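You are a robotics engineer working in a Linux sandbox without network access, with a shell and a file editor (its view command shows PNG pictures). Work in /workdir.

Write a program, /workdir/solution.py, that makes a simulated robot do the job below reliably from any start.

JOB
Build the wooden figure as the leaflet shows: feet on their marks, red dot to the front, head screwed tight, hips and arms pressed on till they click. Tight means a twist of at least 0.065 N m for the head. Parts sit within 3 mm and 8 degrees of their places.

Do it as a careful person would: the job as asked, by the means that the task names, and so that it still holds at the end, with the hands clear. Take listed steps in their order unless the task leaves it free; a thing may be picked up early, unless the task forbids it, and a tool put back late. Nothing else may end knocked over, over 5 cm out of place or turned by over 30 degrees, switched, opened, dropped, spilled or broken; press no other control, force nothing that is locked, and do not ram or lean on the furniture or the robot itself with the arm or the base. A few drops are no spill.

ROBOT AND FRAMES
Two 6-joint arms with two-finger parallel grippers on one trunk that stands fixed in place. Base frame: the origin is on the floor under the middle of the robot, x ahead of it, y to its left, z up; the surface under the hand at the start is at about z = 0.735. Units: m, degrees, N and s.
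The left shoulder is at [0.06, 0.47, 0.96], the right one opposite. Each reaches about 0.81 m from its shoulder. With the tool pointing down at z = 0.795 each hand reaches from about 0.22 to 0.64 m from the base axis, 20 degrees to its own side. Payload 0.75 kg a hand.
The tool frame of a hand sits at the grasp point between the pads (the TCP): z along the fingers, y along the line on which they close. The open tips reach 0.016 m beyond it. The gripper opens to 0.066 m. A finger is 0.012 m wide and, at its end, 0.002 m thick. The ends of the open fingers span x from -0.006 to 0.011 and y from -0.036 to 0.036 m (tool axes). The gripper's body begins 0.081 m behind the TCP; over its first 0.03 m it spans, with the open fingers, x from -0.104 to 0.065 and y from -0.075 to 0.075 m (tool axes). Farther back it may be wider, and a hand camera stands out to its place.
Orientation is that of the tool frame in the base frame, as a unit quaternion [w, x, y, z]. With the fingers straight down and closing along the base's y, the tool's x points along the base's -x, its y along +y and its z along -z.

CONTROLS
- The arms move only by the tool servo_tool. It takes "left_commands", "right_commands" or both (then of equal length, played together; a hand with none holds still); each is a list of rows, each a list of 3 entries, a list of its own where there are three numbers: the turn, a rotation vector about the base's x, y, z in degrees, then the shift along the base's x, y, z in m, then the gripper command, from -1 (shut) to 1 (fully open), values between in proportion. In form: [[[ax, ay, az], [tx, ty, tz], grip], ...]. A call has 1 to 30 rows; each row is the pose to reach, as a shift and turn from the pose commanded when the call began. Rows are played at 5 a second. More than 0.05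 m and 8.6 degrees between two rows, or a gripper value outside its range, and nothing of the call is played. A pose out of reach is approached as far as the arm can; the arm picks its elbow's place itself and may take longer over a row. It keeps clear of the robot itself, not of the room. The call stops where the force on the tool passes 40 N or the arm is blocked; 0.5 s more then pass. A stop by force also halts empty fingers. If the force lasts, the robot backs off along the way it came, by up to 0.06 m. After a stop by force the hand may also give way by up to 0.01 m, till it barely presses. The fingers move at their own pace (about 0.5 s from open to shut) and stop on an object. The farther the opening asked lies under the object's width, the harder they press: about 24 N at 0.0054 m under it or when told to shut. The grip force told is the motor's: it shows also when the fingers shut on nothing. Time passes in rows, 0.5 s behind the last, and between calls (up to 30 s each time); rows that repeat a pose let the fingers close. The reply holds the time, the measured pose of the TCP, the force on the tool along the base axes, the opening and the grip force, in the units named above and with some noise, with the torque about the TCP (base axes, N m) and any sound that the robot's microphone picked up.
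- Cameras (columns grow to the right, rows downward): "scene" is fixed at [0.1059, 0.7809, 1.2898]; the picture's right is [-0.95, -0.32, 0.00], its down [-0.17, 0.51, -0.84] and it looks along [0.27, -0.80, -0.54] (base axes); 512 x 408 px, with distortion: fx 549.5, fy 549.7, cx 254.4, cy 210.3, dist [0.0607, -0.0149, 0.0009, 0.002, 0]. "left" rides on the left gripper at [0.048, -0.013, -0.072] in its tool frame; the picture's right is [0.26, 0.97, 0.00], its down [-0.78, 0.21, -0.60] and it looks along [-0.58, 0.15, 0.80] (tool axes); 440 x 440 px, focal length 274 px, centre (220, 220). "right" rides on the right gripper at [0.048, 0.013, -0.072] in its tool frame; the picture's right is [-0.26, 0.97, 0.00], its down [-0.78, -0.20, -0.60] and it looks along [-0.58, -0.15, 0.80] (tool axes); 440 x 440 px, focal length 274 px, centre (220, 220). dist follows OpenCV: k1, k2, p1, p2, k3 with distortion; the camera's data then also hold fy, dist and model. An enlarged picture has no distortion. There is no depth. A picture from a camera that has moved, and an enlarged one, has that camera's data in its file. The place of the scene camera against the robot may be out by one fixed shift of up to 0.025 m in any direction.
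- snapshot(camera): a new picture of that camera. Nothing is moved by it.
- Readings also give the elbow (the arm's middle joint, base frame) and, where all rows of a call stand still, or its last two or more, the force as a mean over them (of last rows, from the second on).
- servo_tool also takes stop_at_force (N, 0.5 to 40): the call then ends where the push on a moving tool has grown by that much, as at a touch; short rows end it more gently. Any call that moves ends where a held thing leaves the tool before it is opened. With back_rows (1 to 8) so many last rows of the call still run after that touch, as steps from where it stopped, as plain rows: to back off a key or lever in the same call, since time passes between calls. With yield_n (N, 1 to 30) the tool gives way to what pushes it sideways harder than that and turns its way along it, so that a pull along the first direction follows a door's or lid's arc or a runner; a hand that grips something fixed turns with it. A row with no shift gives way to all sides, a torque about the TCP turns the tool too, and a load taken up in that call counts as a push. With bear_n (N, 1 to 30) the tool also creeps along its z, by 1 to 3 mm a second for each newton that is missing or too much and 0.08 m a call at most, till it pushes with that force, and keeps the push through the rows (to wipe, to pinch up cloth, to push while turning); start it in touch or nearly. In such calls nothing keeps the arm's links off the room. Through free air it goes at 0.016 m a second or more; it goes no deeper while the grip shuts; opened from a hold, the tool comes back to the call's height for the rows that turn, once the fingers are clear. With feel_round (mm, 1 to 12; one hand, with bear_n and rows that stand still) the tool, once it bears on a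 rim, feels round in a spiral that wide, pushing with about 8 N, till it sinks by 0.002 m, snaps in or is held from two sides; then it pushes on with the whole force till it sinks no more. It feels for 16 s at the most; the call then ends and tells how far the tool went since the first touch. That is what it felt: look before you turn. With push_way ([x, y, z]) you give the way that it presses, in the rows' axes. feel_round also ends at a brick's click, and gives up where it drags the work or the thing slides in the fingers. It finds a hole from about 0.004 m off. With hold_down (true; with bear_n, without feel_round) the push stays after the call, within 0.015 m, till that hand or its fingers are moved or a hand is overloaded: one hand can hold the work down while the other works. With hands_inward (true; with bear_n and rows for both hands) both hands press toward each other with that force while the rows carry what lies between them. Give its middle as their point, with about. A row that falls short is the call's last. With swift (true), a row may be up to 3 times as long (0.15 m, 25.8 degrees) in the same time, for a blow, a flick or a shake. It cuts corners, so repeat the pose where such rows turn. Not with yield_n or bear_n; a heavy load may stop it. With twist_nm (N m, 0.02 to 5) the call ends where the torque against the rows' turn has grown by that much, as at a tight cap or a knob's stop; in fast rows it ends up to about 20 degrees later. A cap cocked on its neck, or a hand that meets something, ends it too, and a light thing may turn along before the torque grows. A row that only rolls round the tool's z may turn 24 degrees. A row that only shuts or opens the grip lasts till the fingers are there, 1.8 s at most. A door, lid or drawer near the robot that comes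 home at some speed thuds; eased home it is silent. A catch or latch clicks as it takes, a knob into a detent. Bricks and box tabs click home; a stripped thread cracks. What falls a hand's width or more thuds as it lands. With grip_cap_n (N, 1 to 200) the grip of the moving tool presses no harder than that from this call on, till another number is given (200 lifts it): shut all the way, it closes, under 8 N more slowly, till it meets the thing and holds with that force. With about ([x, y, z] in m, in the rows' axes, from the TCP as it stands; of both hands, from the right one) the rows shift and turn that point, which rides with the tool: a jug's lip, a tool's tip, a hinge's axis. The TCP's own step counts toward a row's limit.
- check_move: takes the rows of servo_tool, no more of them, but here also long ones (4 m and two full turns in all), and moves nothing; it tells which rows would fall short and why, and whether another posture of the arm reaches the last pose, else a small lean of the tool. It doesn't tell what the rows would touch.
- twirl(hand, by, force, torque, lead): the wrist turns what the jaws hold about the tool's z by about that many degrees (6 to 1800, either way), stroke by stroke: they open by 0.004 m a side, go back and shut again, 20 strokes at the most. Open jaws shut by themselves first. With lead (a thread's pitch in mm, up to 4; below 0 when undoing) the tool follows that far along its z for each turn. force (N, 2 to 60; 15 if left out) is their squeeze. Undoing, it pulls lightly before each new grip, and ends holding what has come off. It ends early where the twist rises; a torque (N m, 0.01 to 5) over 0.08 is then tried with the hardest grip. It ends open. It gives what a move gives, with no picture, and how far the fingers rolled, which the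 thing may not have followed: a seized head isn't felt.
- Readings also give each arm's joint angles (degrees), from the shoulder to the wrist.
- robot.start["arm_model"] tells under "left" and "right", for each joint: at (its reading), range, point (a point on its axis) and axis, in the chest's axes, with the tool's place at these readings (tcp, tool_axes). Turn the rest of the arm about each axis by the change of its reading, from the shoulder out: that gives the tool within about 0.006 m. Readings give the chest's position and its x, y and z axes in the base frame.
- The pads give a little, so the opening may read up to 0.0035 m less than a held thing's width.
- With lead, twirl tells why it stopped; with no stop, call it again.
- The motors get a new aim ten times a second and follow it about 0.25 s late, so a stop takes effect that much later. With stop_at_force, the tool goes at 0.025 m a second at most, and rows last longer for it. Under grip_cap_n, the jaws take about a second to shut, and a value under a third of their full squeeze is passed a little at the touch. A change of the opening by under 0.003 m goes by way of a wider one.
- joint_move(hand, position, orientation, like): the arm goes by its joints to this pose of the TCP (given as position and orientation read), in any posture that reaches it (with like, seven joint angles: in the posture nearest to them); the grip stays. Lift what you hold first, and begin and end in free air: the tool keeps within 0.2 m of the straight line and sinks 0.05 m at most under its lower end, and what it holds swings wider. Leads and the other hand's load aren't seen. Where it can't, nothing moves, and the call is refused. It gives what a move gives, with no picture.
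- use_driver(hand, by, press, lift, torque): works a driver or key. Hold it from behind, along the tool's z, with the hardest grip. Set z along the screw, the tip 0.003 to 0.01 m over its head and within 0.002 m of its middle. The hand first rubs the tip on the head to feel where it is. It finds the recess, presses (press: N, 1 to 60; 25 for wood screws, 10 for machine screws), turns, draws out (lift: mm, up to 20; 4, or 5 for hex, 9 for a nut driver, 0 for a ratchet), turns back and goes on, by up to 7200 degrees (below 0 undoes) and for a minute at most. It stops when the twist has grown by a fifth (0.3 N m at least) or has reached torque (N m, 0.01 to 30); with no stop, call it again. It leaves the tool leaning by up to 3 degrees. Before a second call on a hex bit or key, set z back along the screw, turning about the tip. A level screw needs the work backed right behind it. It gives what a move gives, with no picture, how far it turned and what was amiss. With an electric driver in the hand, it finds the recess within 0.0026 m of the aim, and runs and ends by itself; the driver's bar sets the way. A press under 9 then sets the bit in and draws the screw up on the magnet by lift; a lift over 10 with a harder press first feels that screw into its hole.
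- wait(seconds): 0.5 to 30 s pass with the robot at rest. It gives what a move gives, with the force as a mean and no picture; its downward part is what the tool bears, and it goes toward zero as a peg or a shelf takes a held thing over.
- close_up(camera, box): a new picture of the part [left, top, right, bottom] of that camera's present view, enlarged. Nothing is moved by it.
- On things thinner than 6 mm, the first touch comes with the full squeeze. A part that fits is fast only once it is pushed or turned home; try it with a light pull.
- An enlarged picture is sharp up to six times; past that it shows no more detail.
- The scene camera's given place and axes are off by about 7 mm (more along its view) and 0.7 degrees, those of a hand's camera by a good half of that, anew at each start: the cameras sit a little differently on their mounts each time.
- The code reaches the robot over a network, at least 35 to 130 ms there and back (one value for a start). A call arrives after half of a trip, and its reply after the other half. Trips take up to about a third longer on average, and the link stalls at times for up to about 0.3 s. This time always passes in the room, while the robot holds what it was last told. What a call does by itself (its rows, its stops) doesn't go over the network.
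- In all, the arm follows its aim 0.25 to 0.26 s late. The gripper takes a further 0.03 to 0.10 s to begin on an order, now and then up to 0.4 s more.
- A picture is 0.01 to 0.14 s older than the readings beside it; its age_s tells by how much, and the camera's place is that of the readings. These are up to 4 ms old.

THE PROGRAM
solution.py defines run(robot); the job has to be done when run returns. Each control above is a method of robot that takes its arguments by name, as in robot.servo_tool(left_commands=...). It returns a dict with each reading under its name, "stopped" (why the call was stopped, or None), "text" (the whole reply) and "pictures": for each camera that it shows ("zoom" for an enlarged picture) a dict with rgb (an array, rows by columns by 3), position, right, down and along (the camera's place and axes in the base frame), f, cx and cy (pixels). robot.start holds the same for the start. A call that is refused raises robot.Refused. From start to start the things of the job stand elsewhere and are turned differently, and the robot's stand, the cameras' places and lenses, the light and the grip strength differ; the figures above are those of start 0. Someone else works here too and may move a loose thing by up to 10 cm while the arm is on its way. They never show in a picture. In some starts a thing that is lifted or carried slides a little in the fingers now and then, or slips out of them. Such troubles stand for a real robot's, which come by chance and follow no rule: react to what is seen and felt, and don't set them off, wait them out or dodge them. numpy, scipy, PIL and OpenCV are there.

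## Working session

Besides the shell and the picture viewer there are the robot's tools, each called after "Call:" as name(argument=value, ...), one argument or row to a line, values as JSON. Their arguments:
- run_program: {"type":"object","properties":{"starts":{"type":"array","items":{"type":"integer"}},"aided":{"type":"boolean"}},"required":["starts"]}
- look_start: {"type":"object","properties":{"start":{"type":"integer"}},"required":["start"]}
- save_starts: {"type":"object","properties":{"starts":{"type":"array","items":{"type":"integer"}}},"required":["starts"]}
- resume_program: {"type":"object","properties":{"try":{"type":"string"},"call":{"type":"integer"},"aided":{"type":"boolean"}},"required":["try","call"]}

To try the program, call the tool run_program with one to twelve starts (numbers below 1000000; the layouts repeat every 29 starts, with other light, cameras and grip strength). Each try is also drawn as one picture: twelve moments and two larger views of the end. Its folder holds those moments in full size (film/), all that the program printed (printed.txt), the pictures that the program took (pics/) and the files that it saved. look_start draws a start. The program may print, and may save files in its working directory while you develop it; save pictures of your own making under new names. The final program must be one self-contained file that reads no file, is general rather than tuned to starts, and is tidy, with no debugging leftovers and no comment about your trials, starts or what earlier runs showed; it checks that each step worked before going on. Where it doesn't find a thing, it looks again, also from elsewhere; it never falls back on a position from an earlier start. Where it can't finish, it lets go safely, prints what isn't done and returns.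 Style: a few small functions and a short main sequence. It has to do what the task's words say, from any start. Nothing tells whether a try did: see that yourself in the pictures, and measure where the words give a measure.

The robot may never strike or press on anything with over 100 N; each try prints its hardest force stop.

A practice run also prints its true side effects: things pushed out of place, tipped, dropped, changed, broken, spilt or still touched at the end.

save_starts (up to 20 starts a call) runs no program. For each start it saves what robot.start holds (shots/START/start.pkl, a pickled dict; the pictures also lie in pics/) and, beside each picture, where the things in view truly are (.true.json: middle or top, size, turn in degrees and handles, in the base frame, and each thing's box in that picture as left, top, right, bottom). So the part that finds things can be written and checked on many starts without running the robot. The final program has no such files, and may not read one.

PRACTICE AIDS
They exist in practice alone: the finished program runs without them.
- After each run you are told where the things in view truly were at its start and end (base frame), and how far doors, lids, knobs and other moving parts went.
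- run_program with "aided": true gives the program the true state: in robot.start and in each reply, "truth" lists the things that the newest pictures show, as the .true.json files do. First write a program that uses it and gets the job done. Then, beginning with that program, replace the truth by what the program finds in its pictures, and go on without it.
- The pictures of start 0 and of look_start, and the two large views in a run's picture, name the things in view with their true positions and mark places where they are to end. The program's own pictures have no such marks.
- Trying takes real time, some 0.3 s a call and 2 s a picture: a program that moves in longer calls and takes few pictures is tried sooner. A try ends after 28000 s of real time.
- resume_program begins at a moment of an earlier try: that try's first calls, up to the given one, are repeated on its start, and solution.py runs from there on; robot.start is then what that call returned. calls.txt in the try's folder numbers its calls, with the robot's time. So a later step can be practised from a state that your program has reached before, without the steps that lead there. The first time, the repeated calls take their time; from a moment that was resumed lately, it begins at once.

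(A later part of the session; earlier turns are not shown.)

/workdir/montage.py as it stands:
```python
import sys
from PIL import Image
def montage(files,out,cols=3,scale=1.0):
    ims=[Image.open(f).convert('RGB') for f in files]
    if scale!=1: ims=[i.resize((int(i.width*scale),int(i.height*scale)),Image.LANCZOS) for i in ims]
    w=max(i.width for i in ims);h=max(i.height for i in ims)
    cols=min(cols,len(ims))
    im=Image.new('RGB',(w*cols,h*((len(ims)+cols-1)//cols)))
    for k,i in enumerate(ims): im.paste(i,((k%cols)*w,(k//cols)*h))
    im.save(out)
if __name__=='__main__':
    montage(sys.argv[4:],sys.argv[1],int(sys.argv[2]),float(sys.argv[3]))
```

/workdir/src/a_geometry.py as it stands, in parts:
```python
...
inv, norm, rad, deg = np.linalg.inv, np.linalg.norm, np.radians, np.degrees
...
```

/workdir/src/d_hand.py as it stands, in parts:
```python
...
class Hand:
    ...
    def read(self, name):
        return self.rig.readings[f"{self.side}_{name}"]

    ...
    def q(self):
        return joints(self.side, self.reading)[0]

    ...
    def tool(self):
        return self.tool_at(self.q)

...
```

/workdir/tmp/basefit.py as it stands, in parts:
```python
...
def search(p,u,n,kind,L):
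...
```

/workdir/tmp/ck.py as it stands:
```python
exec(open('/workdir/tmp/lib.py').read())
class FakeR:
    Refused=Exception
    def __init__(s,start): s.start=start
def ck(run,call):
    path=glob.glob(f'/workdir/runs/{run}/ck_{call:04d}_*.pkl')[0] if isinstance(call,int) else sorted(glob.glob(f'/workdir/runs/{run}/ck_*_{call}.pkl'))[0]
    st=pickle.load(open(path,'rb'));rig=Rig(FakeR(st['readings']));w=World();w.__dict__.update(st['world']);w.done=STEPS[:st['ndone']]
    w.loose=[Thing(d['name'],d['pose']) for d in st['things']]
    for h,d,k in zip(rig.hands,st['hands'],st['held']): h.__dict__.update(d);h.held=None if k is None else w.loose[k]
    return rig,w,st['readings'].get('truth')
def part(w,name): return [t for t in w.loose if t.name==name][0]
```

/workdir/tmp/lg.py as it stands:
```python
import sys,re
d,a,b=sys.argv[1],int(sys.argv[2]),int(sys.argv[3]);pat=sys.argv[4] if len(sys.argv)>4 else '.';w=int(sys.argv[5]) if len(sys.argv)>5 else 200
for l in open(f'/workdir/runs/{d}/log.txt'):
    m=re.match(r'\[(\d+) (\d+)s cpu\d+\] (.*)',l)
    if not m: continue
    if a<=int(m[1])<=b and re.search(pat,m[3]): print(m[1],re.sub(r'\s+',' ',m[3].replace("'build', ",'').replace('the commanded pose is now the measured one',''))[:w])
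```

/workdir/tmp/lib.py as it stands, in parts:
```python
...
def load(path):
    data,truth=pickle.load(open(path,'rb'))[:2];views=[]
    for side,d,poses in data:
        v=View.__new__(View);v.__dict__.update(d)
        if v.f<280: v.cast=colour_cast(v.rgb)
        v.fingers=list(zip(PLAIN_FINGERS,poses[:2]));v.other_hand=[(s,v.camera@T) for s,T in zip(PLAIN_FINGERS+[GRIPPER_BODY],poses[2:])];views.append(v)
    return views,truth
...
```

```bash
cd /workdir; cat src/f_calibrate.py
```

```text
# ---------------------------------------------------------------- finding the base and calibrating the arms on it

def plane(low, high, cell, height):
    """The places of a level grid's cells; rows run along x and columns along y."""
    x, y = np.mgrid[low[0]:high[0]:cell, low[1]:high[1]:cell]
    return np.stack([x, y, 0 * x + height], -1)


def best_match(image, places, pattern, yaws):
    """The score and the level pose at which a square pattern agrees best with an image of the places."""
    found = []
    for yaw in yaws:
        turn = cv2.getRotationMatrix2D(((len(pattern) - 1) / 2,) * 2, float(yaw), 1)
        kernel = cv2.warpAffine(pattern.astype(np.float32), turn, pattern.shape)
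        score = cv2.filter2D(image.astype(np.float32), -1, kernel, borderType=cv2.BORDER_CONSTANT)
        found.append((score.max(), placed(spin(2, rad(yaw)), places.reshape(-1, 3)[score.argmax()])))
    return max(found, key=lambda f: f[0])


def disc_candidates(view):
    """Places on the table where the picture shows something like a brown disc, best first."""
    places = plane((0.06, -0.31), (0.78, 0.41), 0.004, DISC - 0.006)
    brown = 0.4 + sample(view.classes("brown")[..., 0] - np.float32(0.4) * ~view.masked, view.pixels(places))
    r = np.hypot(*np.mgrid[-21:22, -21:22]) * 4
    inside, around = r < 54, (r > 70) & (r < 82)
    score = cv2.filter2D(brown, -1, inside / inside.sum() - 0.7 * around / around.sum())
    peaks = (score == cv2.dilate(score, np.ones((21, 21), np.uint8))) & (score > 0.35)
    return places[peaks][np.argsort(-score[peaks])[:4]] + 0.006 * UP


def marks_pose(view, centre):
    """The level pose of the base near the centre that best explains the white marks, up to a half turn."""
    pale = view.rgb.min(2).astype(np.float32)
    lines = cv2.morphologyEx(np.log(pale + 10), cv2.MORPH_TOPHAT, np.ones((9, 9), np.uint8))
    lines = np.minimum(lines, 0.6) * cv2.blur(view.classes("brown"), (13, 13))
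    places, pattern = plane(centre - 0.06, centre + 0.06, 0.001, DISC), np.zeros((71, 71), np.float32)
    marks = skin_of(SHAPES["base"][:2]).reshape(2, -1, 3) - [0, 0.0091, 0]
    cv2.polylines(pattern, np.rint(marks[..., 1::-1] * 1000 + 35).astype(np.int32), True, 1)
    pattern = cv2.GaussianBlur(pattern, (0, 0), 1.0) - cv2.GaussianBlur(pattern, (0, 0), 4.0)
    return best_match(sample(cv2.GaussianBlur(lines, (0, 0), 1.5), view.pixels(places)), places, pattern, range(0, 180, 6))[1]


def sight_base(view, centre, built):
    """The base's pose as one picture shows it, with the information of that fit; None if it is not there."""
    marks, best = marks_pose(view, centre), (0.0, None)
    for turn in (0, np.pi):
        guess = marks @ spin(2, turn) @ shift(0, -0.0091, 0)
        for shape, reaches in ((SHAPES["base"][:4] + untraced(built), [0.005, 0.004, 0.003, 0.002]),
                               (SHAPES["base"] + built, [0.004, 0.003, 0.001, 0.0005])):
            result = fit([view], lambda x: [view.bodies([(shape, nudge(guess, x))])], [0.08] * 3 + [0.01] * 3, reaches)
            guess = nudge(guess, result.x)
        good, total = result.support[0][0]
        if total > 80 and good / total > max(best[0], 0.6):
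            best = good / total, (guess, result.information)
    return best[1]


def find_base(world, hand, expected=None):
    """Searches the hand's present view for the base; gives its pose and the information of the fit."""
    centres = [] if expected is None else [expected]
    for search in range(2):
        for centre in centres:
            sighting = sight_base(hand.look(centre + 0.035 * UP, 0.105), centre, world.built_shape())
            if sighting:
                return sighting
        centres = [] if search else disc_candidates(hand.look())


def confirm_base(world, hand):
    """Makes sure from afar that the base has not been moved."""
    found = find_base(world, hand, world.base[:3, 3])
    if found and (norm(gap(world.base, found[0])[3:5]) > 0.015 or abs(found[0][:3, 0] @ world.base[:3, 1]) > 0.17):
        world.base = level(found[0])
        raise Trouble("the base has been moved")


def calibrate_camera(hand):
    """Finds how the camera sits on the gripper from the outline of the open fingers."""
    view = hand.look()
    nominal = camera_mount(hand.side)
    result = fit([view], lambda x: [hand.gripper(inv(nudge(nominal, x)), FINGERS)], [0.008] * 3 + [0.005] * 3,
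                 [0.01, 0.008, 0.006, 0.004, 0.003, 0.002, 0.001, 0.0005])
    hand.mount = nudge(nominal, result.x)
    return hand.mount, np.linalg.cholesky(result.information).T


Sighting = namedtuple("Sighting", "hand q seen weights epoch")
ERROR_SPREAD = np.r_[rad([1.5, 1.2, 1.0, 3.5, 3.0, 3.5]), [0.002] * 2, 0.0001, [0.002] * 3]


def fit_arms(hands, mounts, sightings):
    """Adjusts joint offsets, stands and camera mounts to the sightings; gives base poses and misfits."""
    epochs = sorted({s.epoch for s in sightings})
    last = {s.epoch: s.hand.tool_at(s.q) @ s.hand.mount @ s.seen for s in sightings}
    flat = {e: level(T) for e, T in last.items()}

    def adopt(x):
        for hand, (mount, _), errors in zip(hands, mounts, x[:36].reshape(2, 18)):
            known = errors[:12] * ERROR_SPREAD
            hand.offsets, hand.mount = known[:6], nudge(mount, errors[12:] * 0.003)
            hand.stand = nudge(shift(*shoulder(hand.side)), known[6:]) @ shift(*-shoulder(hand.side))
        return {e: nudge(flat[e], np.array([0, 0, *p, 0]) * 0.01) for e, p in zip(epochs, x[36:].reshape(-1, 3))}

    def misfits(bases):
        return np.array([s.weights @ gap(bases[s.epoch], s.hand.tool_at(s.q) @ s.hand.mount @ s.seen) for s in sightings])

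    def residuals(x):
        errors = x[:36].reshape(2, 18)
        cameras = [0.7 * weights @ e[12:] * 0.003 for (_, weights), e in zip(mounts, errors)]
        return np.r_[misfits(adopt(x)).ravel(), errors[:, :12].ravel(), np.ravel(cameras)]

    bases = adopt(least_squares(residuals, np.zeros(36 + 3 * len(epochs)), loss="soft_l1", f_scale=2, max_nfev=12).x)
    return bases[epochs[-1]], norm(misfits(bases), axis=1)


def sighting_of(hand, found, epoch):
    pose, information = found
    spread = 2 * inv(information) + np.diag(np.r_[rad([0.2] * 3), [0.0006] * 3] ** 2)
    return Sighting(hand, hand.q, inv(hand.tool @ hand.mount) @ pose, np.linalg.cholesky(inv(spread)).T, epoch)


def varied_views(world, hand, point, count):
    """Poses that see a point with the arm in postures as different as may be, in a handy order."""
    azimuth, lean, roll, distance, dip = grid(heading(point - shoulder(hand.side)) * 180 / np.pi + np.array([-45, 0, 45]),
                                              (-25, -5, 15, 32), (-65, 0, 65), (0.25, 0.32), (6, 18))
    poses = hand.aimed(point, tool_turn(azimuth, lean, roll), distance, dip)
    q, reach = hand.solve(poses)
    good = (reach > rad(10)) & (world.room([], hand).clearance(hand, q, FULL_OPENING) > 0.025)
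    poses, q, chosen = poses[good], q[good] * [2, 2, 2, 1, 1.5, 0.7], []
    while len(chosen) < min(count, len(q)):
        others = q[chosen] if chosen else q.mean(0)[None]
        chosen.append(norm(q[:, None] - others, axis=2).min(1).argmax())
    return poses[sorted(chosen, key=lambda k: q[k, 5])]


def search_base(world, hands):
    """Looks over the table from one place after another till the base is seen."""
    for x, y, hand in [(x, y, hand) for x, y in ((0.4, 0.05), (0.3, 0.0), (0.5, 0.1), (0.4, 0.2), (0.4, -0.1)) for hand in hands]:
        pose = hand.aimed(np.array([x, y, TABLE]), tool_turn(35 * SIDE[hand.side], 5), 0.37, 10.0)
        if hand.solve(pose)[1] > 0:
            travel(world, hand, pose, 0.02)
            found = find_base(world, hand)
            if found:
                return hand, found
            travel_home(world, hand)
    raise Trouble("the base is nowhere to be seen")


def calibrate(world, hands):
    """Learns each arm's errors by looking at the base from many sides."""
    for hand in hands:
        hand.take_command()
    mounts = [calibrate_camera(hand) for hand in hands]
    first, found = search_base(world, hands)
    sightings = [sighting_of(first, found, 0)]
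    base, _ = fit_arms(hands, mounts, sightings)
    for hand in (first, first.other):
        travel_home(world, hand.other)
        for pose in varied_views(world, hand, base[:3, 3] + 0.02 * UP, 7):
            travel(world, hand, pose, 0.02)
            found = find_base(world, hand, base[:3, 3])
            if found:
                sightings.append(sighting_of(hand, found, sightings[-1].epoch))
                base, misfits = fit_arms(hands, mounts, sightings)
                if misfits.max() > 9:
                    sightings[-1] = sightings[-1]._replace(epoch=sightings[-1].epoch + 1)
                    base, misfits = fit_arms(hands, mounts, sightings)
    if min(sum(s.hand is hand for s in sightings) for hand in hands) < 4:
        raise Trouble("the base was seen too seldom to calibrate the arms")
    world.base = base
```

```bash
cd /workdir; for s in 1 3 4 5 6 18 19 25; do echo "== $s"; python3 tmp/lg.py 022_start$s 0 9999 'TROUBLE|force|left the tool|thud' 170 | awk '{k=$2" "$3" "$4" "$5" "$6" "$7; if (c[k]++<2) print}' | head -9; done
```

```text
== 1
477 TROUBLE the waist does not slide down ['keep_trying', 'carry_out', 'lower'] TRUE base[0.361, 0.085] y-91.0 shi(12,9,28 y1 t1) thi(-13,-0,85 y-65 t1) shi(-14,10,29 y0 t1) 
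537 TROUBLE there is no place to watch from ['carry_out', 'watch', 'observer_post'] TRUE base[0.361, 0.084] y-91.0 shi(12,9,28 y1 t0) thi(-14,1,84 y-65 t0) shi(-14,10,28 y1 t
597 TROUBLE there is no place to watch from ['carry_out', 'watch', 'observer_post'] TRUE base[0.361, 0.084] y-91.0 shi(12,9,28 y1 t0) thi(-14,1,84 y-65 t0) shi(-14,10,28 y1 t
1186 TROUBLE there is no way to bring the hanging arm to the figure ['keep_trying', 'carry_out', 'fetch'] TRUE base[0.359, 0.085] y-91.0 shi(13,9,28 y1 t0) thi(-13,1,84 y-65 t
1374 TROUBLE there is no way to bring the hanging arm to the figure ['keep_trying', 'carry_out', 'fetch'] TRUE base[0.359, 0.085] y-91.0 shi(13,9,28 y1 t0) thi(-13,1,84 y-65 t
== 3
487 TROUBLE there is no way to bring the neck to the figure ['keep_trying', 'carry_out', 'fetch'] TRUE base[0.301, 0.075] y-89.0 shi(12,10,28 y3 t0) thi(13,1,84 y163 t0) shi(
604 TROUBLE the neck does not sit in its place ['keep_trying', 'carry_out', 'check'] TRUE base[0.301, 0.075] y-89.0 shi(12,10,28 y3 t0) thi(13,1,84 y163 t0) shi(-14,8,28 y0 t
659 TROUBLE the neck is not where it was ['carry_out', 'fetch', 'pick'] TRUE base[0.301, 0.075] y-89.0 shi(12,10,28 y3 t0) thi(13,1,84 y163 t0) shi(-14,8,28 y0 t0) thi(-14,0,
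713 TROUBLE the neck is not where it was ['carry_out', 'fetch', 'pick'] TRUE base[0.301, 0.075] y-89.0 shi(12,10,28 y3 t0) thi(13,1,84 y163 t0) shi(-14,8,28 y0 t0) thi(-14,0,
== 4
162  servo_tool {} stopped in row 14 (right hand): the held thing left the tool; stopped in row 14 (right hand): the held thing left the tool; 
162 TROUBLE the right hand was stopped: stopped in row 14 (right hand): the held thing left the tool; ['shift_base', 'move_over', 'set_down', 'travel', 'play'] TRUE base[0.50
382  servo_tool {} stopped in row 9 (left hand): the held thing left the tool; stopped in row 9 (left hand): the held thing left the tool; 
382 TROUBLE the left hand was stopped: stopped in row 9 (left hand): the held thing left the tool; ['shift_base', 'move_over', 'set_down', 'travel', 'play'] TRUE base[0.464, 
476 TROUBLE the base is not where it was ['shift_base', 'move_over', 'pick'] TRUE base[0.464, 0.106] y-15.0 
583 TROUBLE the base is not where it was ['shift_base', 'move_over', 'pick'] TRUE base[0.464, 0.106] y-15.0 
== 5
453 TROUBLE the waist is not where it was ['carry_out', 'fetch', 'pick'] TRUE base[0.304, 0.102] y-89.0 shi(12,8,28 y2 t0) thi(12,-0,84 y-35 t0) shi(-14,8,28 y1 t0) thi(-13,-
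888 TROUBLE there is no way to bring the hanging arm to the figure ['keep_trying', 'carry_out', 'fetch'] TRUE base[0.303, 0.096] y-89.0 shi(12,9,28 y1 t0) thi(12,1,84 y-37 t0
994  servo_tool {} stopped in row 1 (left hand): the force on the tool passed its limit at 40 N (the readings are from after the stop); stopped in row 1 (left hand): the forc
1038  servo_tool {} stopped in row 1 (left hand): the force on the tool passed its limit at 40 N (the readings are from after the stop); stopped in row 1 (left hand): the forc
1039 TROUBLE there is no way to bring the hanging arm to the figure ['keep_trying', 'carry_out', 'fetch'] TRUE base[0.303, 0.096] y-89.0 shi(12,9,28 y1 t0) thi(12,1,84 y-37 t0
1611 TROUBLE the fingers did not get hold of the hanging arm ['carry_out', 'fetch', 'move_over', 'pick'] TRUE base[0.303, 0.096] y-89.0 shi(12,9,28 y1 t0) thi(12,1,84 y-37 t0)
1752 TROUBLE the fingers did not get hold of the hanging arm ['carry_out', 'fetch', 'move_over', 'pick'] TRUE base[0.303, 0.096] y-89.0 shi(12,9,28 y1 t0) thi(12,1,84 y-37 t0)
1833 TROUBLE the left hand did not get to its place ['survey', 'visit', 'travel'] TRUE base[0.303, 0.096] y-89.0 shi(12,9,28 y1 t0) thi(12,1,84 y-37 t0) shi(-13,9,28 y1 t0) th
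1838 TROUBLE the left hand did not get to its place ['keep_trying', 'clear_hands', 'travel_home', 'travel'] TRUE base[0.303, 0.096] y-89.0 shi(12,9,28 y1 t0) thi(12,1,84 y-37 
== 6
234 TROUBLE the fingers did not get hold of the shin ['carry_out', 'fetch', 'move_over', 'pick'] TRUE base[0.348, 0.063] y-90.0 shi(13,8,28 y2 t0)
879 TROUBLE there is no way to bring the hanging arm to the figure ['keep_trying', 'carry_out', 'fetch'] TRUE base[0.349, 0.06] y-89.0 shi(13,9,28 y1 t0) thi(-13,0,84 y12 t0)
1051 TROUBLE there is no way to bring the hanging arm to the figure ['keep_trying', 'carry_out', 'fetch'] TRUE base[0.331, 0.044] y-78.0 shi(13,9,28 y1 t0) thi(-12,1,84 y12 t0
== 18
397 TROUBLE the hips is not where it was ['carry_out', 'fetch', 'pick'] TRUE base[0.353, 0.062] y-90.0 shi(-13,9,28 y-2 t0) thi(-13,1,84 y171 t0) shi(12,9,28 y2 t0) thi(13,0,
793  servo_tool {} stopped in row 1 (left hand): the force on the tool passed its limit at 40 N (the readings are from after the stop); stopped in row 1 (left hand): the forc
854 TROUBLE there is no way to bring the hanging arm to the figure ['keep_trying', 'carry_out', 'fetch'] TRUE base[0.354, 0.061] y-91.0 shi(-12,9,28 y-2 t0) thi(-13,-0,84 y17
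1018 TROUBLE there is no way to bring the hanging arm to the figure ['keep_trying', 'carry_out', 'fetch'] TRUE base[0.354, 0.061] y-91.0 shi(-12,9,28 y-2 t0) thi(-13,-0,84 y17
1395  servo_tool {} stopped in row 1 (left hand): the force on the tool passed its limit at 40 N (the readings are from after the stop); stopped in row 1 (left hand): the forc
== 19
542 TROUBLE the neck does not sit in its place ['keep_trying', 'carry_out', 'check'] TRUE base[0.343, -0.051] y-87.0 shi(-14,8,28 y2 t0) thi(-13,-0,84 y19 t0) shi(13,8,28 y-1
591 TROUBLE the neck is not where it was ['carry_out', 'fetch', 'pick'] TRUE base[0.343, -0.051] y-87.0 shi(-14,8,28 y2 t0) thi(-13,-0,84 y19 t0) shi(13,8,28 y-1 t0) thi(13,-
637 TROUBLE the neck is not where it was ['carry_out', 'fetch', 'pick'] TRUE base[0.343, -0.051] y-87.0 shi(-14,8,28 y2 t0) thi(-13,-0,84 y19 t0) shi(13,8,28 y-1 t0) thi(13,-
== 25
408 TROUBLE the hips does not sit in its place ['keep_trying', 'carry_out', 'check'] TRUE base[0.334, 0.049] y-90.0 shi(13,9,28 y1 t0) thi(-13,1,84 y-109 t0) shi(-12,9,28 y-3
570  servo_tool {} stopped in row 14 (left hand): the held thing left the tool; heard: thud | stopped in row 14 (left hand): the held thing left the tool; 
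570 TROUBLE the left hand was stopped: stopped in row 14 (left hand): the held thing left the tool; ['carry_out', 'approach', 'travel', 'play'] TRUE base[0.333, 0.051] y-91.0
635 TROUBLE there is no way to bring the chest to the figure ['keep_trying', 'carry_out', 'fetch'] TRUE base[0.333, 0.051] y-91.0 shi(14,8,28 y2 t0) thi(-12,1,84 y-108 t0) sh
713 TROUBLE there is no way to bring the chest to the figure ['keep_trying', 'carry_out', 'fetch'] TRUE base[0.333, 0.051] y-91.0 shi(14,8,28 y2 t0) thi(-12,1,84 y-108 t0) sh
```

```bash
cd /workdir; python3 tmp/lg.py 022_start1 440 480 . 190; echo; python3 tmp/lg.py 022_start1 481 900 'measure|TROUBLE|check|best_of' 150 | head -30
```

```text
443 measure [0.74 0.83] miss [ 0.18 0.41 0. 0.32 -0.01 15.11] hips [-0.02 -0.01 -0.53] chest [0. 0. 0.]
447 measure [0.78 0.79] miss [-0.31 0.03 0. -0.03 -0.35 16.17] hips [ 0.02 0. -0.45] chest [0. 0. 0.]
451 measure [0.77 0.82] miss [-0.23 0.37 -0. 0.39 -0.12 15.81] hips [-0.02 0.01 -0.32] chest [0. 0. 0.]
455 measure [0.81 0.75] miss [ 0.19 -0.11 -0. 0.08 0.13 13.91] hips [-0.07 -0.05 -0.5 ] chest [0. 0. 0.]
459 measure [0.85 0.8 ] miss [-0.19 0.19 -0. -0.69 -0.18 18.89] hips [ 0.02 -0. -0.46] chest [0. 0. 0.]
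463 measure [0.88 0.81] miss [-0.07 -0.08 0. 0.32 -0.26 18.92] hips [ 0.05 0.05 -0.25] chest [0. 0. 0.]
467 measure [0.89 0.78] miss [ 0.09 0.09 0. 0.15 -0.28 19.28] hips [ 0.02 0.02 -0.41] chest [0. 0. 0.]
471 measure [0.82 0.79] miss [ 0.41 0.09 0. 0.34 -0.14 15.5 ] hips [-0.03 -0.04 -0.62] chest [0. 0. 0.]
475 measure [0.84 0.81] miss [-0.11 0.17 -0. -0.79 0.26 17.42] hips [ 0.01 0. -0.66] chest [0. 0. 0.]
477 TROUBLE the waist does not slide down ['keep_trying', 'carry_out', 'lower'] TRUE base[0.361, 0.085] y-91.0 shi(12,9,28 y1 t1) thi(-13,-0,85 y-65 t1) shi(-14,10,29 y0 t1) thi(13,0,84 y-7 t1) 
477 CHECKPOINT clear 477

524 best_of waist left score 4.56 at [0.36 0.08 0.9 ] lean 10->10 goal [0.36 0.08 0.9 ]
537 TROUBLE there is no place to watch from ['carry_out', 'watch', 'observer_post'] TRUE base[0.361, 0.084] y-91.0 shi(12,9,28 y1 t0) thi(-14,1,84 y-65 t0
583 best_of waist left score 4.57 at [0.36 0.08 0.9 ] lean 10->10 goal [0.36 0.08 0.9 ]
597 TROUBLE there is no place to watch from ['carry_out', 'watch', 'observer_post'] TRUE base[0.361, 0.084] y-91.0 shi(12,9,28 y1 t0) thi(-14,1,84 y-65 t0
643 best_of waist left score 4.56 at [0.36 0.08 0.9 ] lean 10->10 goal [0.36 0.08 0.9 ]
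658 TROUBLE there is no place to watch from ['carry_out', 'watch', 'observer_post'] TRUE base[0.361, 0.084] y-91.0 shi(12,9,28 y1 t0) thi(-14,1,84 y-65 t0
704 best_of waist left score 4.57 at [0.36 0.08 0.9 ] lean 10->10 goal [0.36 0.08 0.9 ]
714 TROUBLE there is no place to watch from ['carry_out', 'watch', 'observer_post'] TRUE base[0.361, 0.084] y-91.0 shi(12,9,28 y1 t0) thi(-14,1,84 y-65 t0
761 best_of waist left score 4.57 at [0.36 0.08 0.9 ] lean 10->10 goal [0.36 0.08 0.9 ]
774 TROUBLE there is no place to watch from ['carry_out', 'watch', 'observer_post'] TRUE base[0.361, 0.084] y-91.0 shi(12,9,28 y1 t0) thi(-14,1,84 y-65 t0
820 best_of waist left score 4.57 at [0.36 0.08 0.9 ] lean 10->10 goal [0.36 0.08 0.9 ]
834 TROUBLE there is no place to watch from ['carry_out', 'watch', 'observer_post'] TRUE base[0.361, 0.084] y-91.0 shi(12,9,28 y1 t0) thi(-14,1,84 y-65 t0
880 best_of waist right score 4.26 at [0.36 0.08 0.9 ] lean 40->40 goal [0.36 0.08 0.9 ]
897 measure [0.52 0.73] miss [ 0.15 -0.53 0. -0.73 0.09 2.74] hips [-0.15 0.1 -0.39] chest [0. 0. 0.]
```

```bash
cd /workdir; python3 tmp/lg.py 022_start5 985 1000 . 220; python3 tmp/lg.py 022_start5 1825 1840 . 200;  python3 tmp/lg.py 022_start18 780 796 . 200; ls runs/022_start5/; sed -n '993,996p' runs/022_start5/calls.txt | cut -c1-600
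```

```text
989 pick hanging arm width 10.7/13.8 hold err [ 0.08 0.22 -0.08 0.6 0. -0.36]
994  servo_tool {} stopped in row 1 (left hand): the force on the tool passed its limit at 40 N (the readings are from after the stop); stopped in row 1 (left hand): the force on the tool passed its limit at 40 N (the readin
995 set_down at [0.26 0.24 0.74] miss
995 best_of none of 0
995 best_of none of 0
995 best_of hanging arm left score 2.51 at [0.26 0.28 0.74] lean -15->-15 goal [0.44 0.21 0.74]
998 refind hanging arm 0.61 [ -0.15 -0.02 -20.21 -7.27 3.3 0.25]
1830  servo_tool {} None left hand out of reach, approached as far as the arm can: row 1 (row 1: the arm would meet the robot's body; short by 0.01 m and 1.0 degrees)
1831  servo_tool {} None left hand out of reach, approached as far as the arm can: row 1 (row 1: the arm would meet the robot's body; short by 0.013 m and 1.0 degrees)
1832  servo_tool {} None left hand out of reach, approached as far as the arm can: row 1 (row 1: the arm would meet the robot's body; short by 0.015 m and 1.0 degrees)
1833  servo_tool {} None left hand out of reach, approached as far as the arm can: row 1 (row 1: the arm would meet the robot's body; short by 0.016 m and 2.0 degrees)
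1833 TROUBLE the left hand did not get to its place ['survey', 'visit', 'travel'] TRUE base[0.303, 0.096] y-89.0 shi(12,9,28 y1 t0) thi(12,1,84 y-37 t0) shi(-13,9,28 y1 t0) thi(-13,0,84 y51 t0) wai(-0,0,14
1833 CHECKPOINT clear 1833
1834  servo_tool {} None left hand out of reach, approached as far as the arm can: row 1 (row 1: the arm would meet the robot's body; short by 0.041 m and 3.0 degrees)
1836  servo_tool {} None left hand out of reach, approached as far as the arm can: row 15 (row 15: joint 5 at its end (1 is at the shoulder); short by 0.006 m and 3.0 degrees)
1837  servo_tool {} None left hand out of reach, approached as far as the arm can: row 1 (row 1: joint 5 at its end (1 is at the shoulder); short by 0.017 m and 3.0 degrees)
1838 TROUBLE the left hand did not get to its place ['keep_trying', 'clear_hands', 'travel_home', 'travel'] TRUE base[0.303, 0.096] y-89.0 shi(12,9,28 y1 t0) thi(12,1,84 y-37 t0) shi(-13,9,28 y1 t0) thi(-1
1838 CHECKPOINT clear 1838
780 refind hanging arm 0.72 [-0.01 -0.01 -0.54 1.21 -1.91 0.01]
782 refind hanging arm 0.67 [-0.03 -0. -0.05 -0.09 0.03 0.07]
786 pick hanging arm width 10.5/13.8 hold err [-0.11 -0.24 -0.14 -0.07 0. -0.63]
793  servo_tool {} stopped in row 1 (left hand): the force on the tool passed its limit at 40 N (the readings are from after the stop); stopped in row 1 (left hand): the force on the tool passed its limit
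794 set_down at [0.28 0.2 0.74] miss
794 best_of none of 0
794 best_of none of 0
794 best_of hanging arm left score 2.51 at [0.3 0.25 0.74] lean -15->-15 goal [0.26 0.3 0.74]
calls.txt
ck_0037_survey.pkl
ck_0193_shift.pkl
ck_0218_step0.pkl
ck_0257_step1.pkl
ck_0298_step2.pkl
ck_0339_step3.pkl
ck_0384_step4.pkl
ck_0447_step5.pkl
ck_0453_clear.pkl
ck_0486_survey.pkl
ck_0550_step5.pkl
ck_0592_step6.pkl
ck_0638_step7.pkl
ck_0683_step8.pkl
ck_0806_step9.pkl
ck_0888_clear.pkl
ck_0915_survey.pkl
ck_0956_step9.pkl
ck_1039_clear.pkl
ck_1062_survey.pkl
ck_1112_step9.pkl
ck_1188_clear.pkl
ck_1212_survey.pkl
ck_1253_step9.pkl
ck_1326_clear.pkl
ck_1350_survey.pkl
ck_1398_step9.pkl
ck_1479_clear.pkl
ck_1502_survey.pkl
ck_1565_step9.pkl
ck_1611_clear.pkl
ck_1639_survey.pkl
ck_1715_step9.pkl
ck_1752_clear.pkl
ck_1783_survey.pkl
ck_1833_clear.pkl
ck_1838_clear.pkl
dbg
film
film.png
log.txt
pics
printed.txt
solution.py
survey_0159.pkl
993 1523.0 s servo_tool
994 1523.9 s servo_tool
995 1525.5 s servo_tool
996 1546.7 s servo_tool
```

```bash
cd /workdir; python3 tmp/lg.py 022_start1 395 442 . 150; python3 tmp/lg.py 022_start5 1783 1831 . 230 | head -12; ls runs/022_start1/dbg | awk -F_ '$1>=430 && $1<=456'
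```

```text
400 measure [0.54 0.66] miss [-0.1 -0.76 -0. -0.7 0. 94.5 ] hips [-0.02 0.05 0.16] chest [0. 0. 0.]
402 marks -90.8 -> -90.8 ([0.362, 0.087, 0.807], -90.0, 0)
404 measure [0.75 0.87] miss [ 1.2 -0.29 0. -0.15 -0.28 94.34] hips [-0.01 -0.01 -0. ] chest [0. 0. 0.]
408 measure [0.79 0.85] miss [-0.6 1.29 -0.01 -1.43 -0.09 77.14] hips [-0.01 -0.01 -0.14] chest [0. 0. 0.]
412 engage miss [ 0.17 0.08 0.12 -0.17 1.44 66.35]
416 measure [0.79 0.73] miss [-0.03 0.68 -0. -0.01 0.12 55.59] hips [-0. 0.01 -0.47] chest [0. 0. 0.]
420 measure [0.49 0.78] miss [-1.09 1.86 -0.02 -0.31 -0.31 43.47] hips [ 0. 0.08 -0.16] chest [0. 0. 0.]
426 measure [0.69 0.81] miss [ 0.84 5.67 -0.03 -0.87 0.21 31.72] hips [-0.05 0.2 -0.02] chest [0. 0. 0.]
432 measure [0.78 0.78] miss [ 0.07 1.46 -0. -0.03 -0.21 21.96] hips [ 0.01 0.04 -0.46] chest [0. 0. 0.]
438 measure [0.67 0.79] miss [ 0.18 0.36 0. -0.97 0.06 14.33] hips [-0.08 -0.05 -0.42] chest [0. 0. 0.]
1783 CHECKPOINT survey 1783
1830  servo_tool {} None left hand out of reach, approached as far as the arm can: row 1 (row 1: the arm would meet the robot's body; short by 0.01 m and 1.0 degrees)
1831  servo_tool {} None left hand out of reach, approached as far as the arm can: row 1 (row 1: the arm would meet the robot's body; short by 0.013 m and 1.0 degrees)
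0432_045_waist.jpg
0438_046_waist.jpg
0443_047_waist.jpg
0447_048_waist.jpg
0451_049_waist.jpg
0455_050_waist.jpg
```

```bash
cd /workdir; python3 montage.py tmp/m.png 1 0.9 runs/022_start1/dbg/0426_*.jpg runs/022_start1/dbg/0443_047_waist.jpg; python3 tmp/lg.py 022_start1 380 400 . 200; for s in 3 5 6 18 19 25; do python3 tmp/lg.py 022_start$s 0 9999 'measure|lower|engage|best_of|CHECK' 100 | awk '/step5/{f=1} /step6/{f=0} f' | cut -d' ' -f1-2,4- | grep -E 'best|lower|measure' | awk '{printf "%s ", ($2=="best_of"? $0 : $2":"$(11))} END {print ""}'; done
```

```text
383 refind waist 0.86 [ 0.03 -0. -0.36 0.18 -0.09 0.03]
386 refind waist 0.83 [ 0.03 0. -0.14 -0.18 0.2 -0.02]
393 pick waist width 22.4/24.0 hold err [-0.04 0.06 -0.07 0.37 0. -0.66]
394 find_base left [ 0.06 0.12 0.87 -0.72 -0.77 -0.46]
400 measure [0.54 0.66] miss [-0.1 -0.76 -0. -0.7 0. 94.5 ] hips [-0.02 0.05 0.16] chest [0. 0. 0.]
395 best_of left score 3.79 at [0.53 0.01 0.74] lean 30->30 goal [0.3 0.07 0.9 ] measure:91.47] measure:91.39] measure:80.77] lower: measure:3.3 lower: measure:hips 
447 best_of left score 4.56 at [0.49 0.13 0.74] lean 10->10 goal [0.3 0.1 0.9] 550 best_of left score 4.56 at [0.47 0.2 0.74] lean 10->10 goal [0.3 0.1 0.9] measure:91.52] measure:hips measure:hips lower: measure:3.63] lower: measure:hips 
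533 best_of right score 3.73 at [ 0.48 -0.14 0.75] lean 30->30 goal [0.35 0.06 0.9 ] measure:93.06] measure:92.88] measure:80.28] measure:70.59] measure:73.07] measure:hips measure:hips measure:hips measure:hips lower: measure:hips lower: measure:0.24] 
502 best_of left score 4.56 at [0.27 0.03 0.74] lean 10->10 goal [0.35 0.06 0.9 ] measure:87.4 measure:87.82] measure:0.59 lower: measure:hips lower: measure:hips 
409 best_of right score 4.09 at [ 0.51 -0.15 0.75] lean 0->0 goal [ 0.35 -0.05 0.9 ] measure:-0.89 measure:93.97] measure:80.75] measure:hips lower: measure:hips lower: measure:hips 
490 best_of left score 4.56 at [ 0.23 -0.02 0.74] lean 10->10 goal [0.33 0.05 0.9 ] measure:90.51] measure:90.17] measure:hips lower: measure:hips lower: measure:hips 
```

View /workdir/tmp/m.png

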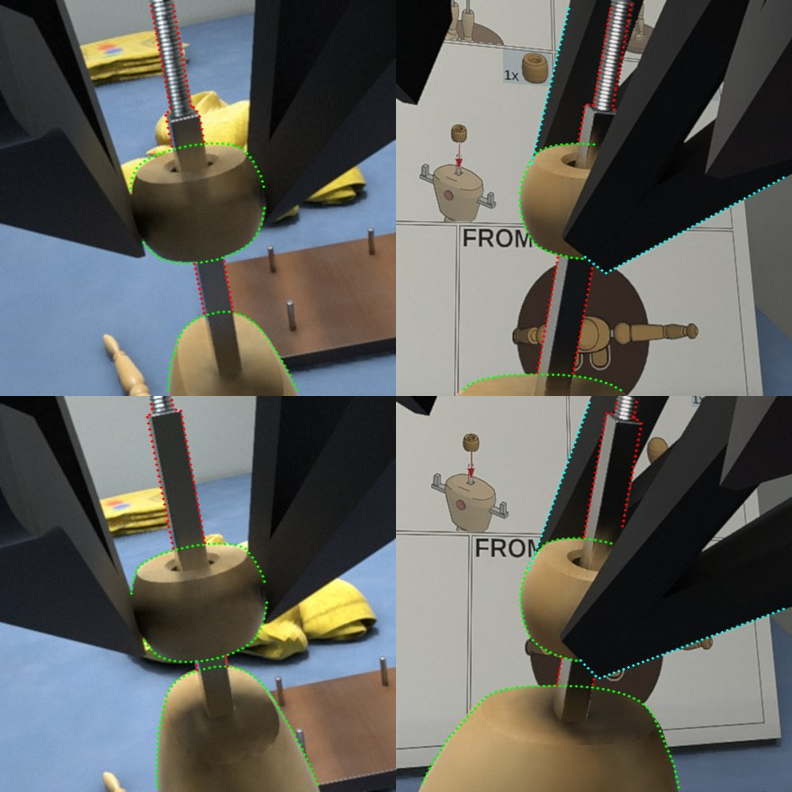

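```bash
cd /workdir; cat > tmp/hist.py <<'E'
import sys,re,glob
for d in sorted(glob.glob(f'/workdir/runs/{sys.argv[1]}_start*'),key=lambda s:int(s.split('start')[1])):
    o=[]
    for l in open(d+'/log.txt'):
        m=re.search(r'(check OK (\w+)|END).*base\[([-\d.]+), ([-\d.]+)\] y([-\d.]+)(.*)',l)
        if m:
            c=re.search(r'che\(\S+ y(\S+)',m[6]);h=re.search(r'hip\(\S+ y(\S+)',m[6])
            p=(float(m[3])*1e3,float(m[4])*1e3,float(m[5]))
            dd='' if not o else f'{p[0]-q[0]:.0f},{p[1]-q[1]:.0f},{p[2]-q[2]:.0f}'
            o.append(f"{(m[2] or 'END')[:2]}:{dd}"+(f' h{(int(h[1])+90)%180-90}' if h else '')+(f' c{c[1]}' if c else ''));q=p
    print(d.split('_')[-1],' | '.join(o))
E
python3 tmp/hist.py 021; python3 tmp/hist.py 022; for s in 1 5 6 18; do python3 tmp/lg.py 022_start$s 0 9999 'marks' 100 | awk '{printf "%s>%s(%s) ", $3,$5,$9} END {print ""}'; done
```

```text
start0 sh: | sh:0,-3,1 | th:0,1,0 | th:0,-1,1 | hi:0,0,0 h3 | wa:0,0,0 h3 | ch:0,0,0 h3 c3 | ne:0,0,0 h3 c3 | he:-4,0,0 h3 c3 | ha:-1,0,0 h3 c3 | wa:0,0,0 h3 c3 | EN:0,0,0 h3 c3
start2 sh: | sh:1,-1,0 | th:0,0,0 | th:-1,-1,1 | hi:0,0,0 h0 | wa:0,0,0 h0 | ch:0,0,0 h0 c-2 | ne:0,0,0 h0 c-2 | he:2,-2,-1 h0 c-1 | ha:0,0,0 h-1 c-1 | wa:0,0,0 h0 c-1 | EN:0,0,0 h0 c-1
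start7 sh: | sh:1,-2,2 | th:0,0,0 | th:0,0,0 | hi:0,-1,-1 h0 | wa:0,0,0 h0 | ch:0,0,0 h0 c1 | ne:0,0,0 h0 c0 | he:-1,5,0 h0 c0 | ha:0,0,0 h0 c0 | wa:0,0,0 h0 c0 | EN:0,0,0 h0 c0
start9 sh: | sh:1,-5,4 | th:2,-1,-2 | th:0,0,1 | hi:-2,-1,0 h-1 | wa:0,0,0 h-1 | ch:0,0,0 h-1 c-1 | ne:0,0,0 h-1 c-1 | he:-1,-5,1 h-1 c-2 | ha:0,0,0 h-1 c-2 | wa:0,0,0 h-1 c-2 | EN:0,0,0 h-1 c-2
start13 sh: | sh:-5,3,-4 | th:2,6,6 | th:0,0,0 | hi:0,0,0 h0 | wa:0,0,0 h0 | ch:0,0,0 h0 c0 | ne:0,0,0 h0 c-2 | he:1,-2,-1 h0 c-2 | ha:0,0,0 h0 c-2 | wa:0,0,0 h0 c-2 | EN:0,0,0 h0 c-2
start20 sh: | sh:0,-1,0 | th:0,0,0 | th:0,0,0 | hi:0,0,0 h0 | wa:0,0,0 h0 | ch:0,0,0 h0 c0 | ne:0,0,0 h0 c1 | he:-2,2,1 h0 c0 | ha:0,-1,0 h0 c0 | wa:1,0,1 h0 c0 | EN:0,0,0 h0 c0
start1 sh: | sh:0,0,0 | th:1,0,0 | th:0,0,0 | hi:0,0,0 h0 | wa:-1,-3,-1 h0 | ch:0,0,0 h0 c-1 | ne:0,0,0 h0 c-1 | he:-2,1,0 h0 c-1 | ha:0,0,0 h0 c-1 | wa:0,0,0 h0 c-1 | EN:0,0,0 h0 c-1
start3 sh: | sh:1,-1,0 | th:0,0,0 | th:0,0,0 | hi:0,0,0 h0 | wa:0,0,0 h0 | ch:0,0,0 h0 c-1 | EN:0,0,0 h0 c-1
start4 EN:
start5 sh: | sh:0,1,0 | th:0,0,0 | th:0,0,0 | hi:0,0,0 h1 | wa:0,-1,0 h2 | ch:0,0,0 h1 c11 | ne:0,0,0 h1 c11 | he:-1,-5,0 h1 c8 | EN:0,0,0 h1 c8
start6 sh: | sh:0,0,1 | th:1,1,1 | th:0,0,0 | hi:0,0,0 h0 | wa:0,0,0 h0 | ch:0,0,0 h0 c0 | ne:0,0,0 h0 c0 | he:0,-4,-1 h0 c0 | EN:-18,-16,11 h0 c0
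start18 sh: | sh:0,-1,-1 | th:0,1,1 | th:0,0,0 | hi:0,0,0 h0 | wa:0,0,0 h0 | ch:0,0,0 h0 c-1 | ne:0,0,0 h0 c-1 | he:1,-1,-1 h0 c0 | EN:0,0,0 h0 c0
start19 sh: | sh:1,1,1 | th:0,0,0 | th:2,0,2 | hi:0,0,0 h0 | wa:0,0,0 h0 | ch:0,0,0 h0 c0 | EN:0,0,0 h0 c0
start25 sh: | sh:0,0,0 | th:0,0,0 | th:0,0,0 | hi:-1,2,-1 h0 | wa:0,0,0 h0 | EN:0,0,0 h0
-90.8>-90.8(-90.0,) -91.4>-91.4(-91.0,) -91.4>-91.4(-91.0,) -91.7>-91.7(-91.0,) -91.9>-91.7(-91.0,) -91.5>-91.5(-91.0,) -91.6>-91.5(-91.0,) 
-89.4>-90.3(-89.0,) -89.7>-89.7(-89.0,) -89.1>-89.1(-89.0,) -88.2>-88.8(-89.0,) 
-88.3>-88.3(-88.0,) -88.4>-88.5(-88.0,) -88.5>-88.5(-88.0,) -88.4>-88.9(-88.0,) 
-91.0>-90.8(-90.0,) -91.0>-91.0(-90.0,) -90.6>-90.8(-90.0,) -90.8>-91.3(-90.0,) 
```

```bash
cd /workdir; python3 tmp/lg.py 022_start5 592 640 . 170; ls runs/022_start5/dbg | awk -F_ '$1>=592 && $1<=640'; f=$(ls runs/022_start5/dbg/06[0-3]*chest.jpg); python3 montage.py tmp/m.png 2 0.7 $f
```

```text
592 measure [0.79 0.85] miss [-0.09 0.03 -0. 0.1 -0.02 -0.03] hips [ 0.06 -0.01 2.07] chest [0. 0. 0.]
592 check OK waist miss [-0.09 0.03 -0. 0.1 -0.02 -0.03] TRUE base[0.304, 0.101] y-89.0 shi(12,9,28 y2 t0) thi(13,-0,84 y-35 t0) shi(-13,8,28 y2 t0) thi(-12,-1,84 y53 t0) wai
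592 CHECKPOINT step6 592
592 best_of chest left score 1.47 at [0.51 0.03 0.75] lean 19->100 goal [0.3 0.1 0.91]
600 refind chest 0.55 [-0.14 0.02 0.54 -1.27 -1.43 -0.2 ]
603 refind chest 0.42 [-0.01 0.06 0.45 1.43 -0.52 -0.19]
610 pick chest width 40.6/38.5 hold err [ 0.26 -0.05 -0.18 -0.06 0. -0.69]
611 find_base right [-0.15 -0.12 1.38 2.69 -0.69 0.96]
616 measure [0.53 0.76] miss [ 1.41 2.69 -0.2 -0.66 -0.41 80.56] hips [-0.01 -0. 0.8 ] chest [0. 0. 0.]
618 marks -89.7 -> -89.7 ([0.304, 0.101, 0.807], -89.0, 0)
620 measure [0.53 0.82] miss [ 0.61 3.23 -0.96 -0.43 -0.33 80.26] hips [-0. 0.01 0.01] chest [0. 0. 0.]
624 measure [0.57 0.85] miss [ 0.37 -0.4 -0.07 -0.26 -0.03 67.02] hips [ 0.01 -0. 0.54] chest [0. 0. 0.]
628 engage miss [-0.12 0.17 0.24 -2.12 -0.66 55.04]
631 lower 0.003 miss [ 0.13 0.68 -0.34 -1.8 -0.29 4.22]
633 measure [0.54 0.8 ] miss [-0.74 -0.95 -1.17 -0.18 -0.04 3.96] hips [-0.02 -0.01 1.22] chest [0. 0. 0.]
634 lower -0.004 miss [-0.38 0.48 -0.58 -2.62 -0.48 -1.1 ]
638 measure [0.5 0.84] miss [-0.22 -0.73 4.72 0.09 0.56 -1.54] hips [-0.01 0.11 2.37] chest [0. 0. 0.]
638 check OK chest miss [-0.22 -0.73 4.72 0.09 0.56 -1.54] TRUE base[0.304, 0.101] y-89.0 shi(13,8,28 y2 t0) thi(13,-0,84 y-36 t0) shi(-13,8,28 y1 t0) thi(-13,0,84 y52 t0) wa
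638 CHECKPOINT step7 638
638 best_of neck right score 3.75 at [ 0.45 -0.14 0.74] lean 30->30 goal [0.3 0.1 0.95]
0592_051_waist.jpg
0600_052_find.jpg
0603_053_find.jpg
0616_054_chest.jpg
0618_055_marks.jpg
0620_056_chest.jpg
0624_057_chest.jpg
0633_058_chest.jpg
0638_059_chest.jpg
```

View /workdir/tmp/m.png

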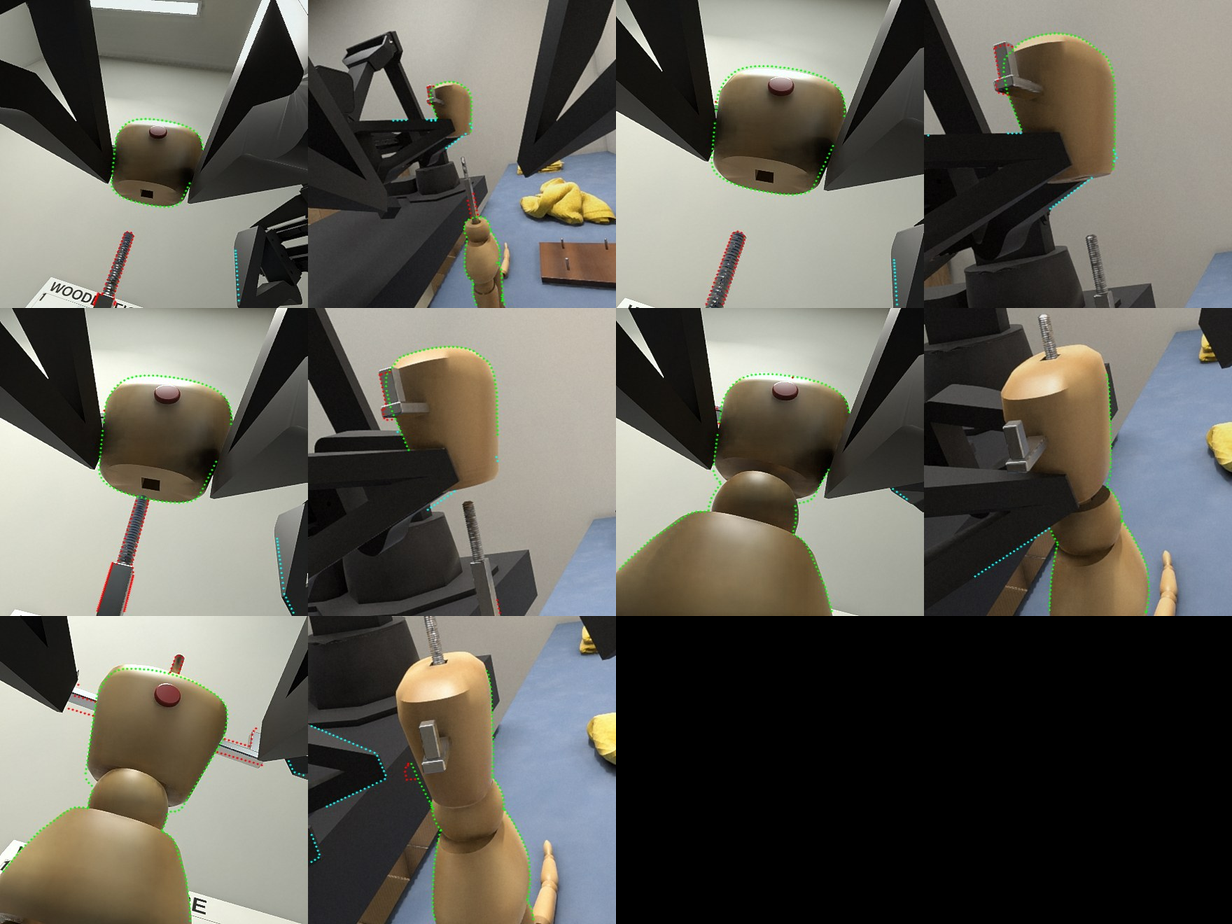

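```bash
cd /workdir; cat > tmp/t20.py <<'E'
exec(open('/workdir/tmp/ck.py').read())
for c in (1783,1833,1838):
    rig,w,T=ck('022_start5',c);h=rig.hands[0];print(c,h.read('position'),h.read('joint angles'),np.round(deg(h.q)),h.read('elbow'),np.round(h.tool[:3,2],2),np.round(h.tool[:3,0],2))
import json
ims=[]
for s in range(29):
    im=cv2.imread(f'/workdir/shots/{s}/pics/000_scene.png');t=json.load(open(f'/workdir/shots/{s}/pics/000_scene.true.json'));t=t if isinstance(t,list) else t.get('things',t)
    b=[x['box'] for x in t if x['name']=='leaflet' and 'box' in x]
    if b: l,tp,r,bt=b[0];ims.append(cv2.resize(im[max(tp,0):bt,max(l,0):r],(200,190)))
ims+=[0*ims[0]]*(30-len(ims));cv2.imwrite('/workdir/tmp/m.png',np.vstack([np.hstack(ims[k:k+6]) for k in range(0,30,6)]))
E
python3 tmp/t20.py; cat tmp/lib.py | head -30
```

```text
1783 [0.2681, 0.3536, 1.0817] [26.4, -21.2, 0.0, 107.4, 3.4, 96.2, -51.5] [-26. -21. 107.  -3.  96.  52.] [0.013, 0.4931, 1.2613] [-0.02  0.06 -1.  ] [-0.17  0.98  0.06]
1833 [0.1873, 0.4139, 0.9158] [-4.5, -45.3, 0.0, 156.7, 21.2, 65.7, -86.0] [  5. -45. 157. -21.  66.  86.] [-0.111, 0.457, 1.2132] [ 0.07 -0.24 -0.97] [-0.21  0.95 -0.25]
1838 [0.3001, 0.2881, 1.2454] [17.8, -6.5, 0.0, 65.7, 33.8, 115.9, -48.3] [-18.  -7.  66. -34. 116.  48.] [0.084, 0.4621, 1.2649] [-0.12 -0.4  -0.91] [-0.17  0.91 -0.38]
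import glob,pickle,sys
exec(''.join(open(f).read() for f in sorted(glob.glob('/workdir/src/*.py'))))
np.set_printoptions(precision=2,suppress=True,linewidth=200)
def load(path):
    data,truth=pickle.load(open(path,'rb'))[:2];views=[]
    for side,d,poses in data:
        v=View.__new__(View);v.__dict__.update(d)
        if v.f<280: v.cast=colour_cast(v.rgb)
        v.fingers=list(zip(PLAIN_FINGERS,poses[:2]));v.other_hand=[(s,v.camera@T) for s,T in zip(PLAIN_FINGERS+[GRIPPER_BODY],poses[2:])];views.append(v)
    return views,truth
def sheet(ims,cols,scale=1,path='/workdir/tmp/m.png'):
    ims=[cv2.resize(np.ascontiguousarray(i),None,fx=scale,fy=scale,interpolation=cv2.INTER_AREA) for i in ims];ims+=[ims[0]*0]*(-len(ims)%cols)
    cv2.imwrite(path,np.vstack([np.hstack(ims[k:k+cols]) for k in range(0,len(ims),cols)])[...,::-1])
exec(open('/workdir/dev/common.py').read().split('def fdebug')[0].split("def tr(name)")[1].split('\n',3)[3])
STARTS=(0,1,3,4,5,6,11,13,18,19,21)
def tworld(truth):
    w=World();truth_world(w,truth);return w
def overlay(view,bodies,step=5):
    im=view.rgb.copy()
    for r in visible_edges(view,bodies,step):
        u=view.project(apply(bodies[int(r[0])][1],r[2:5]));cv2.circle(im,tuple(np.rint(u*8).astype(int)),7,[(0,255,0),(255,0,255),(255,0,0),(0,255,255),(255,0,0)][int(r[1])],-1,cv2.LINE_AA,3)
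    return im[::-1,::-1].copy()
```

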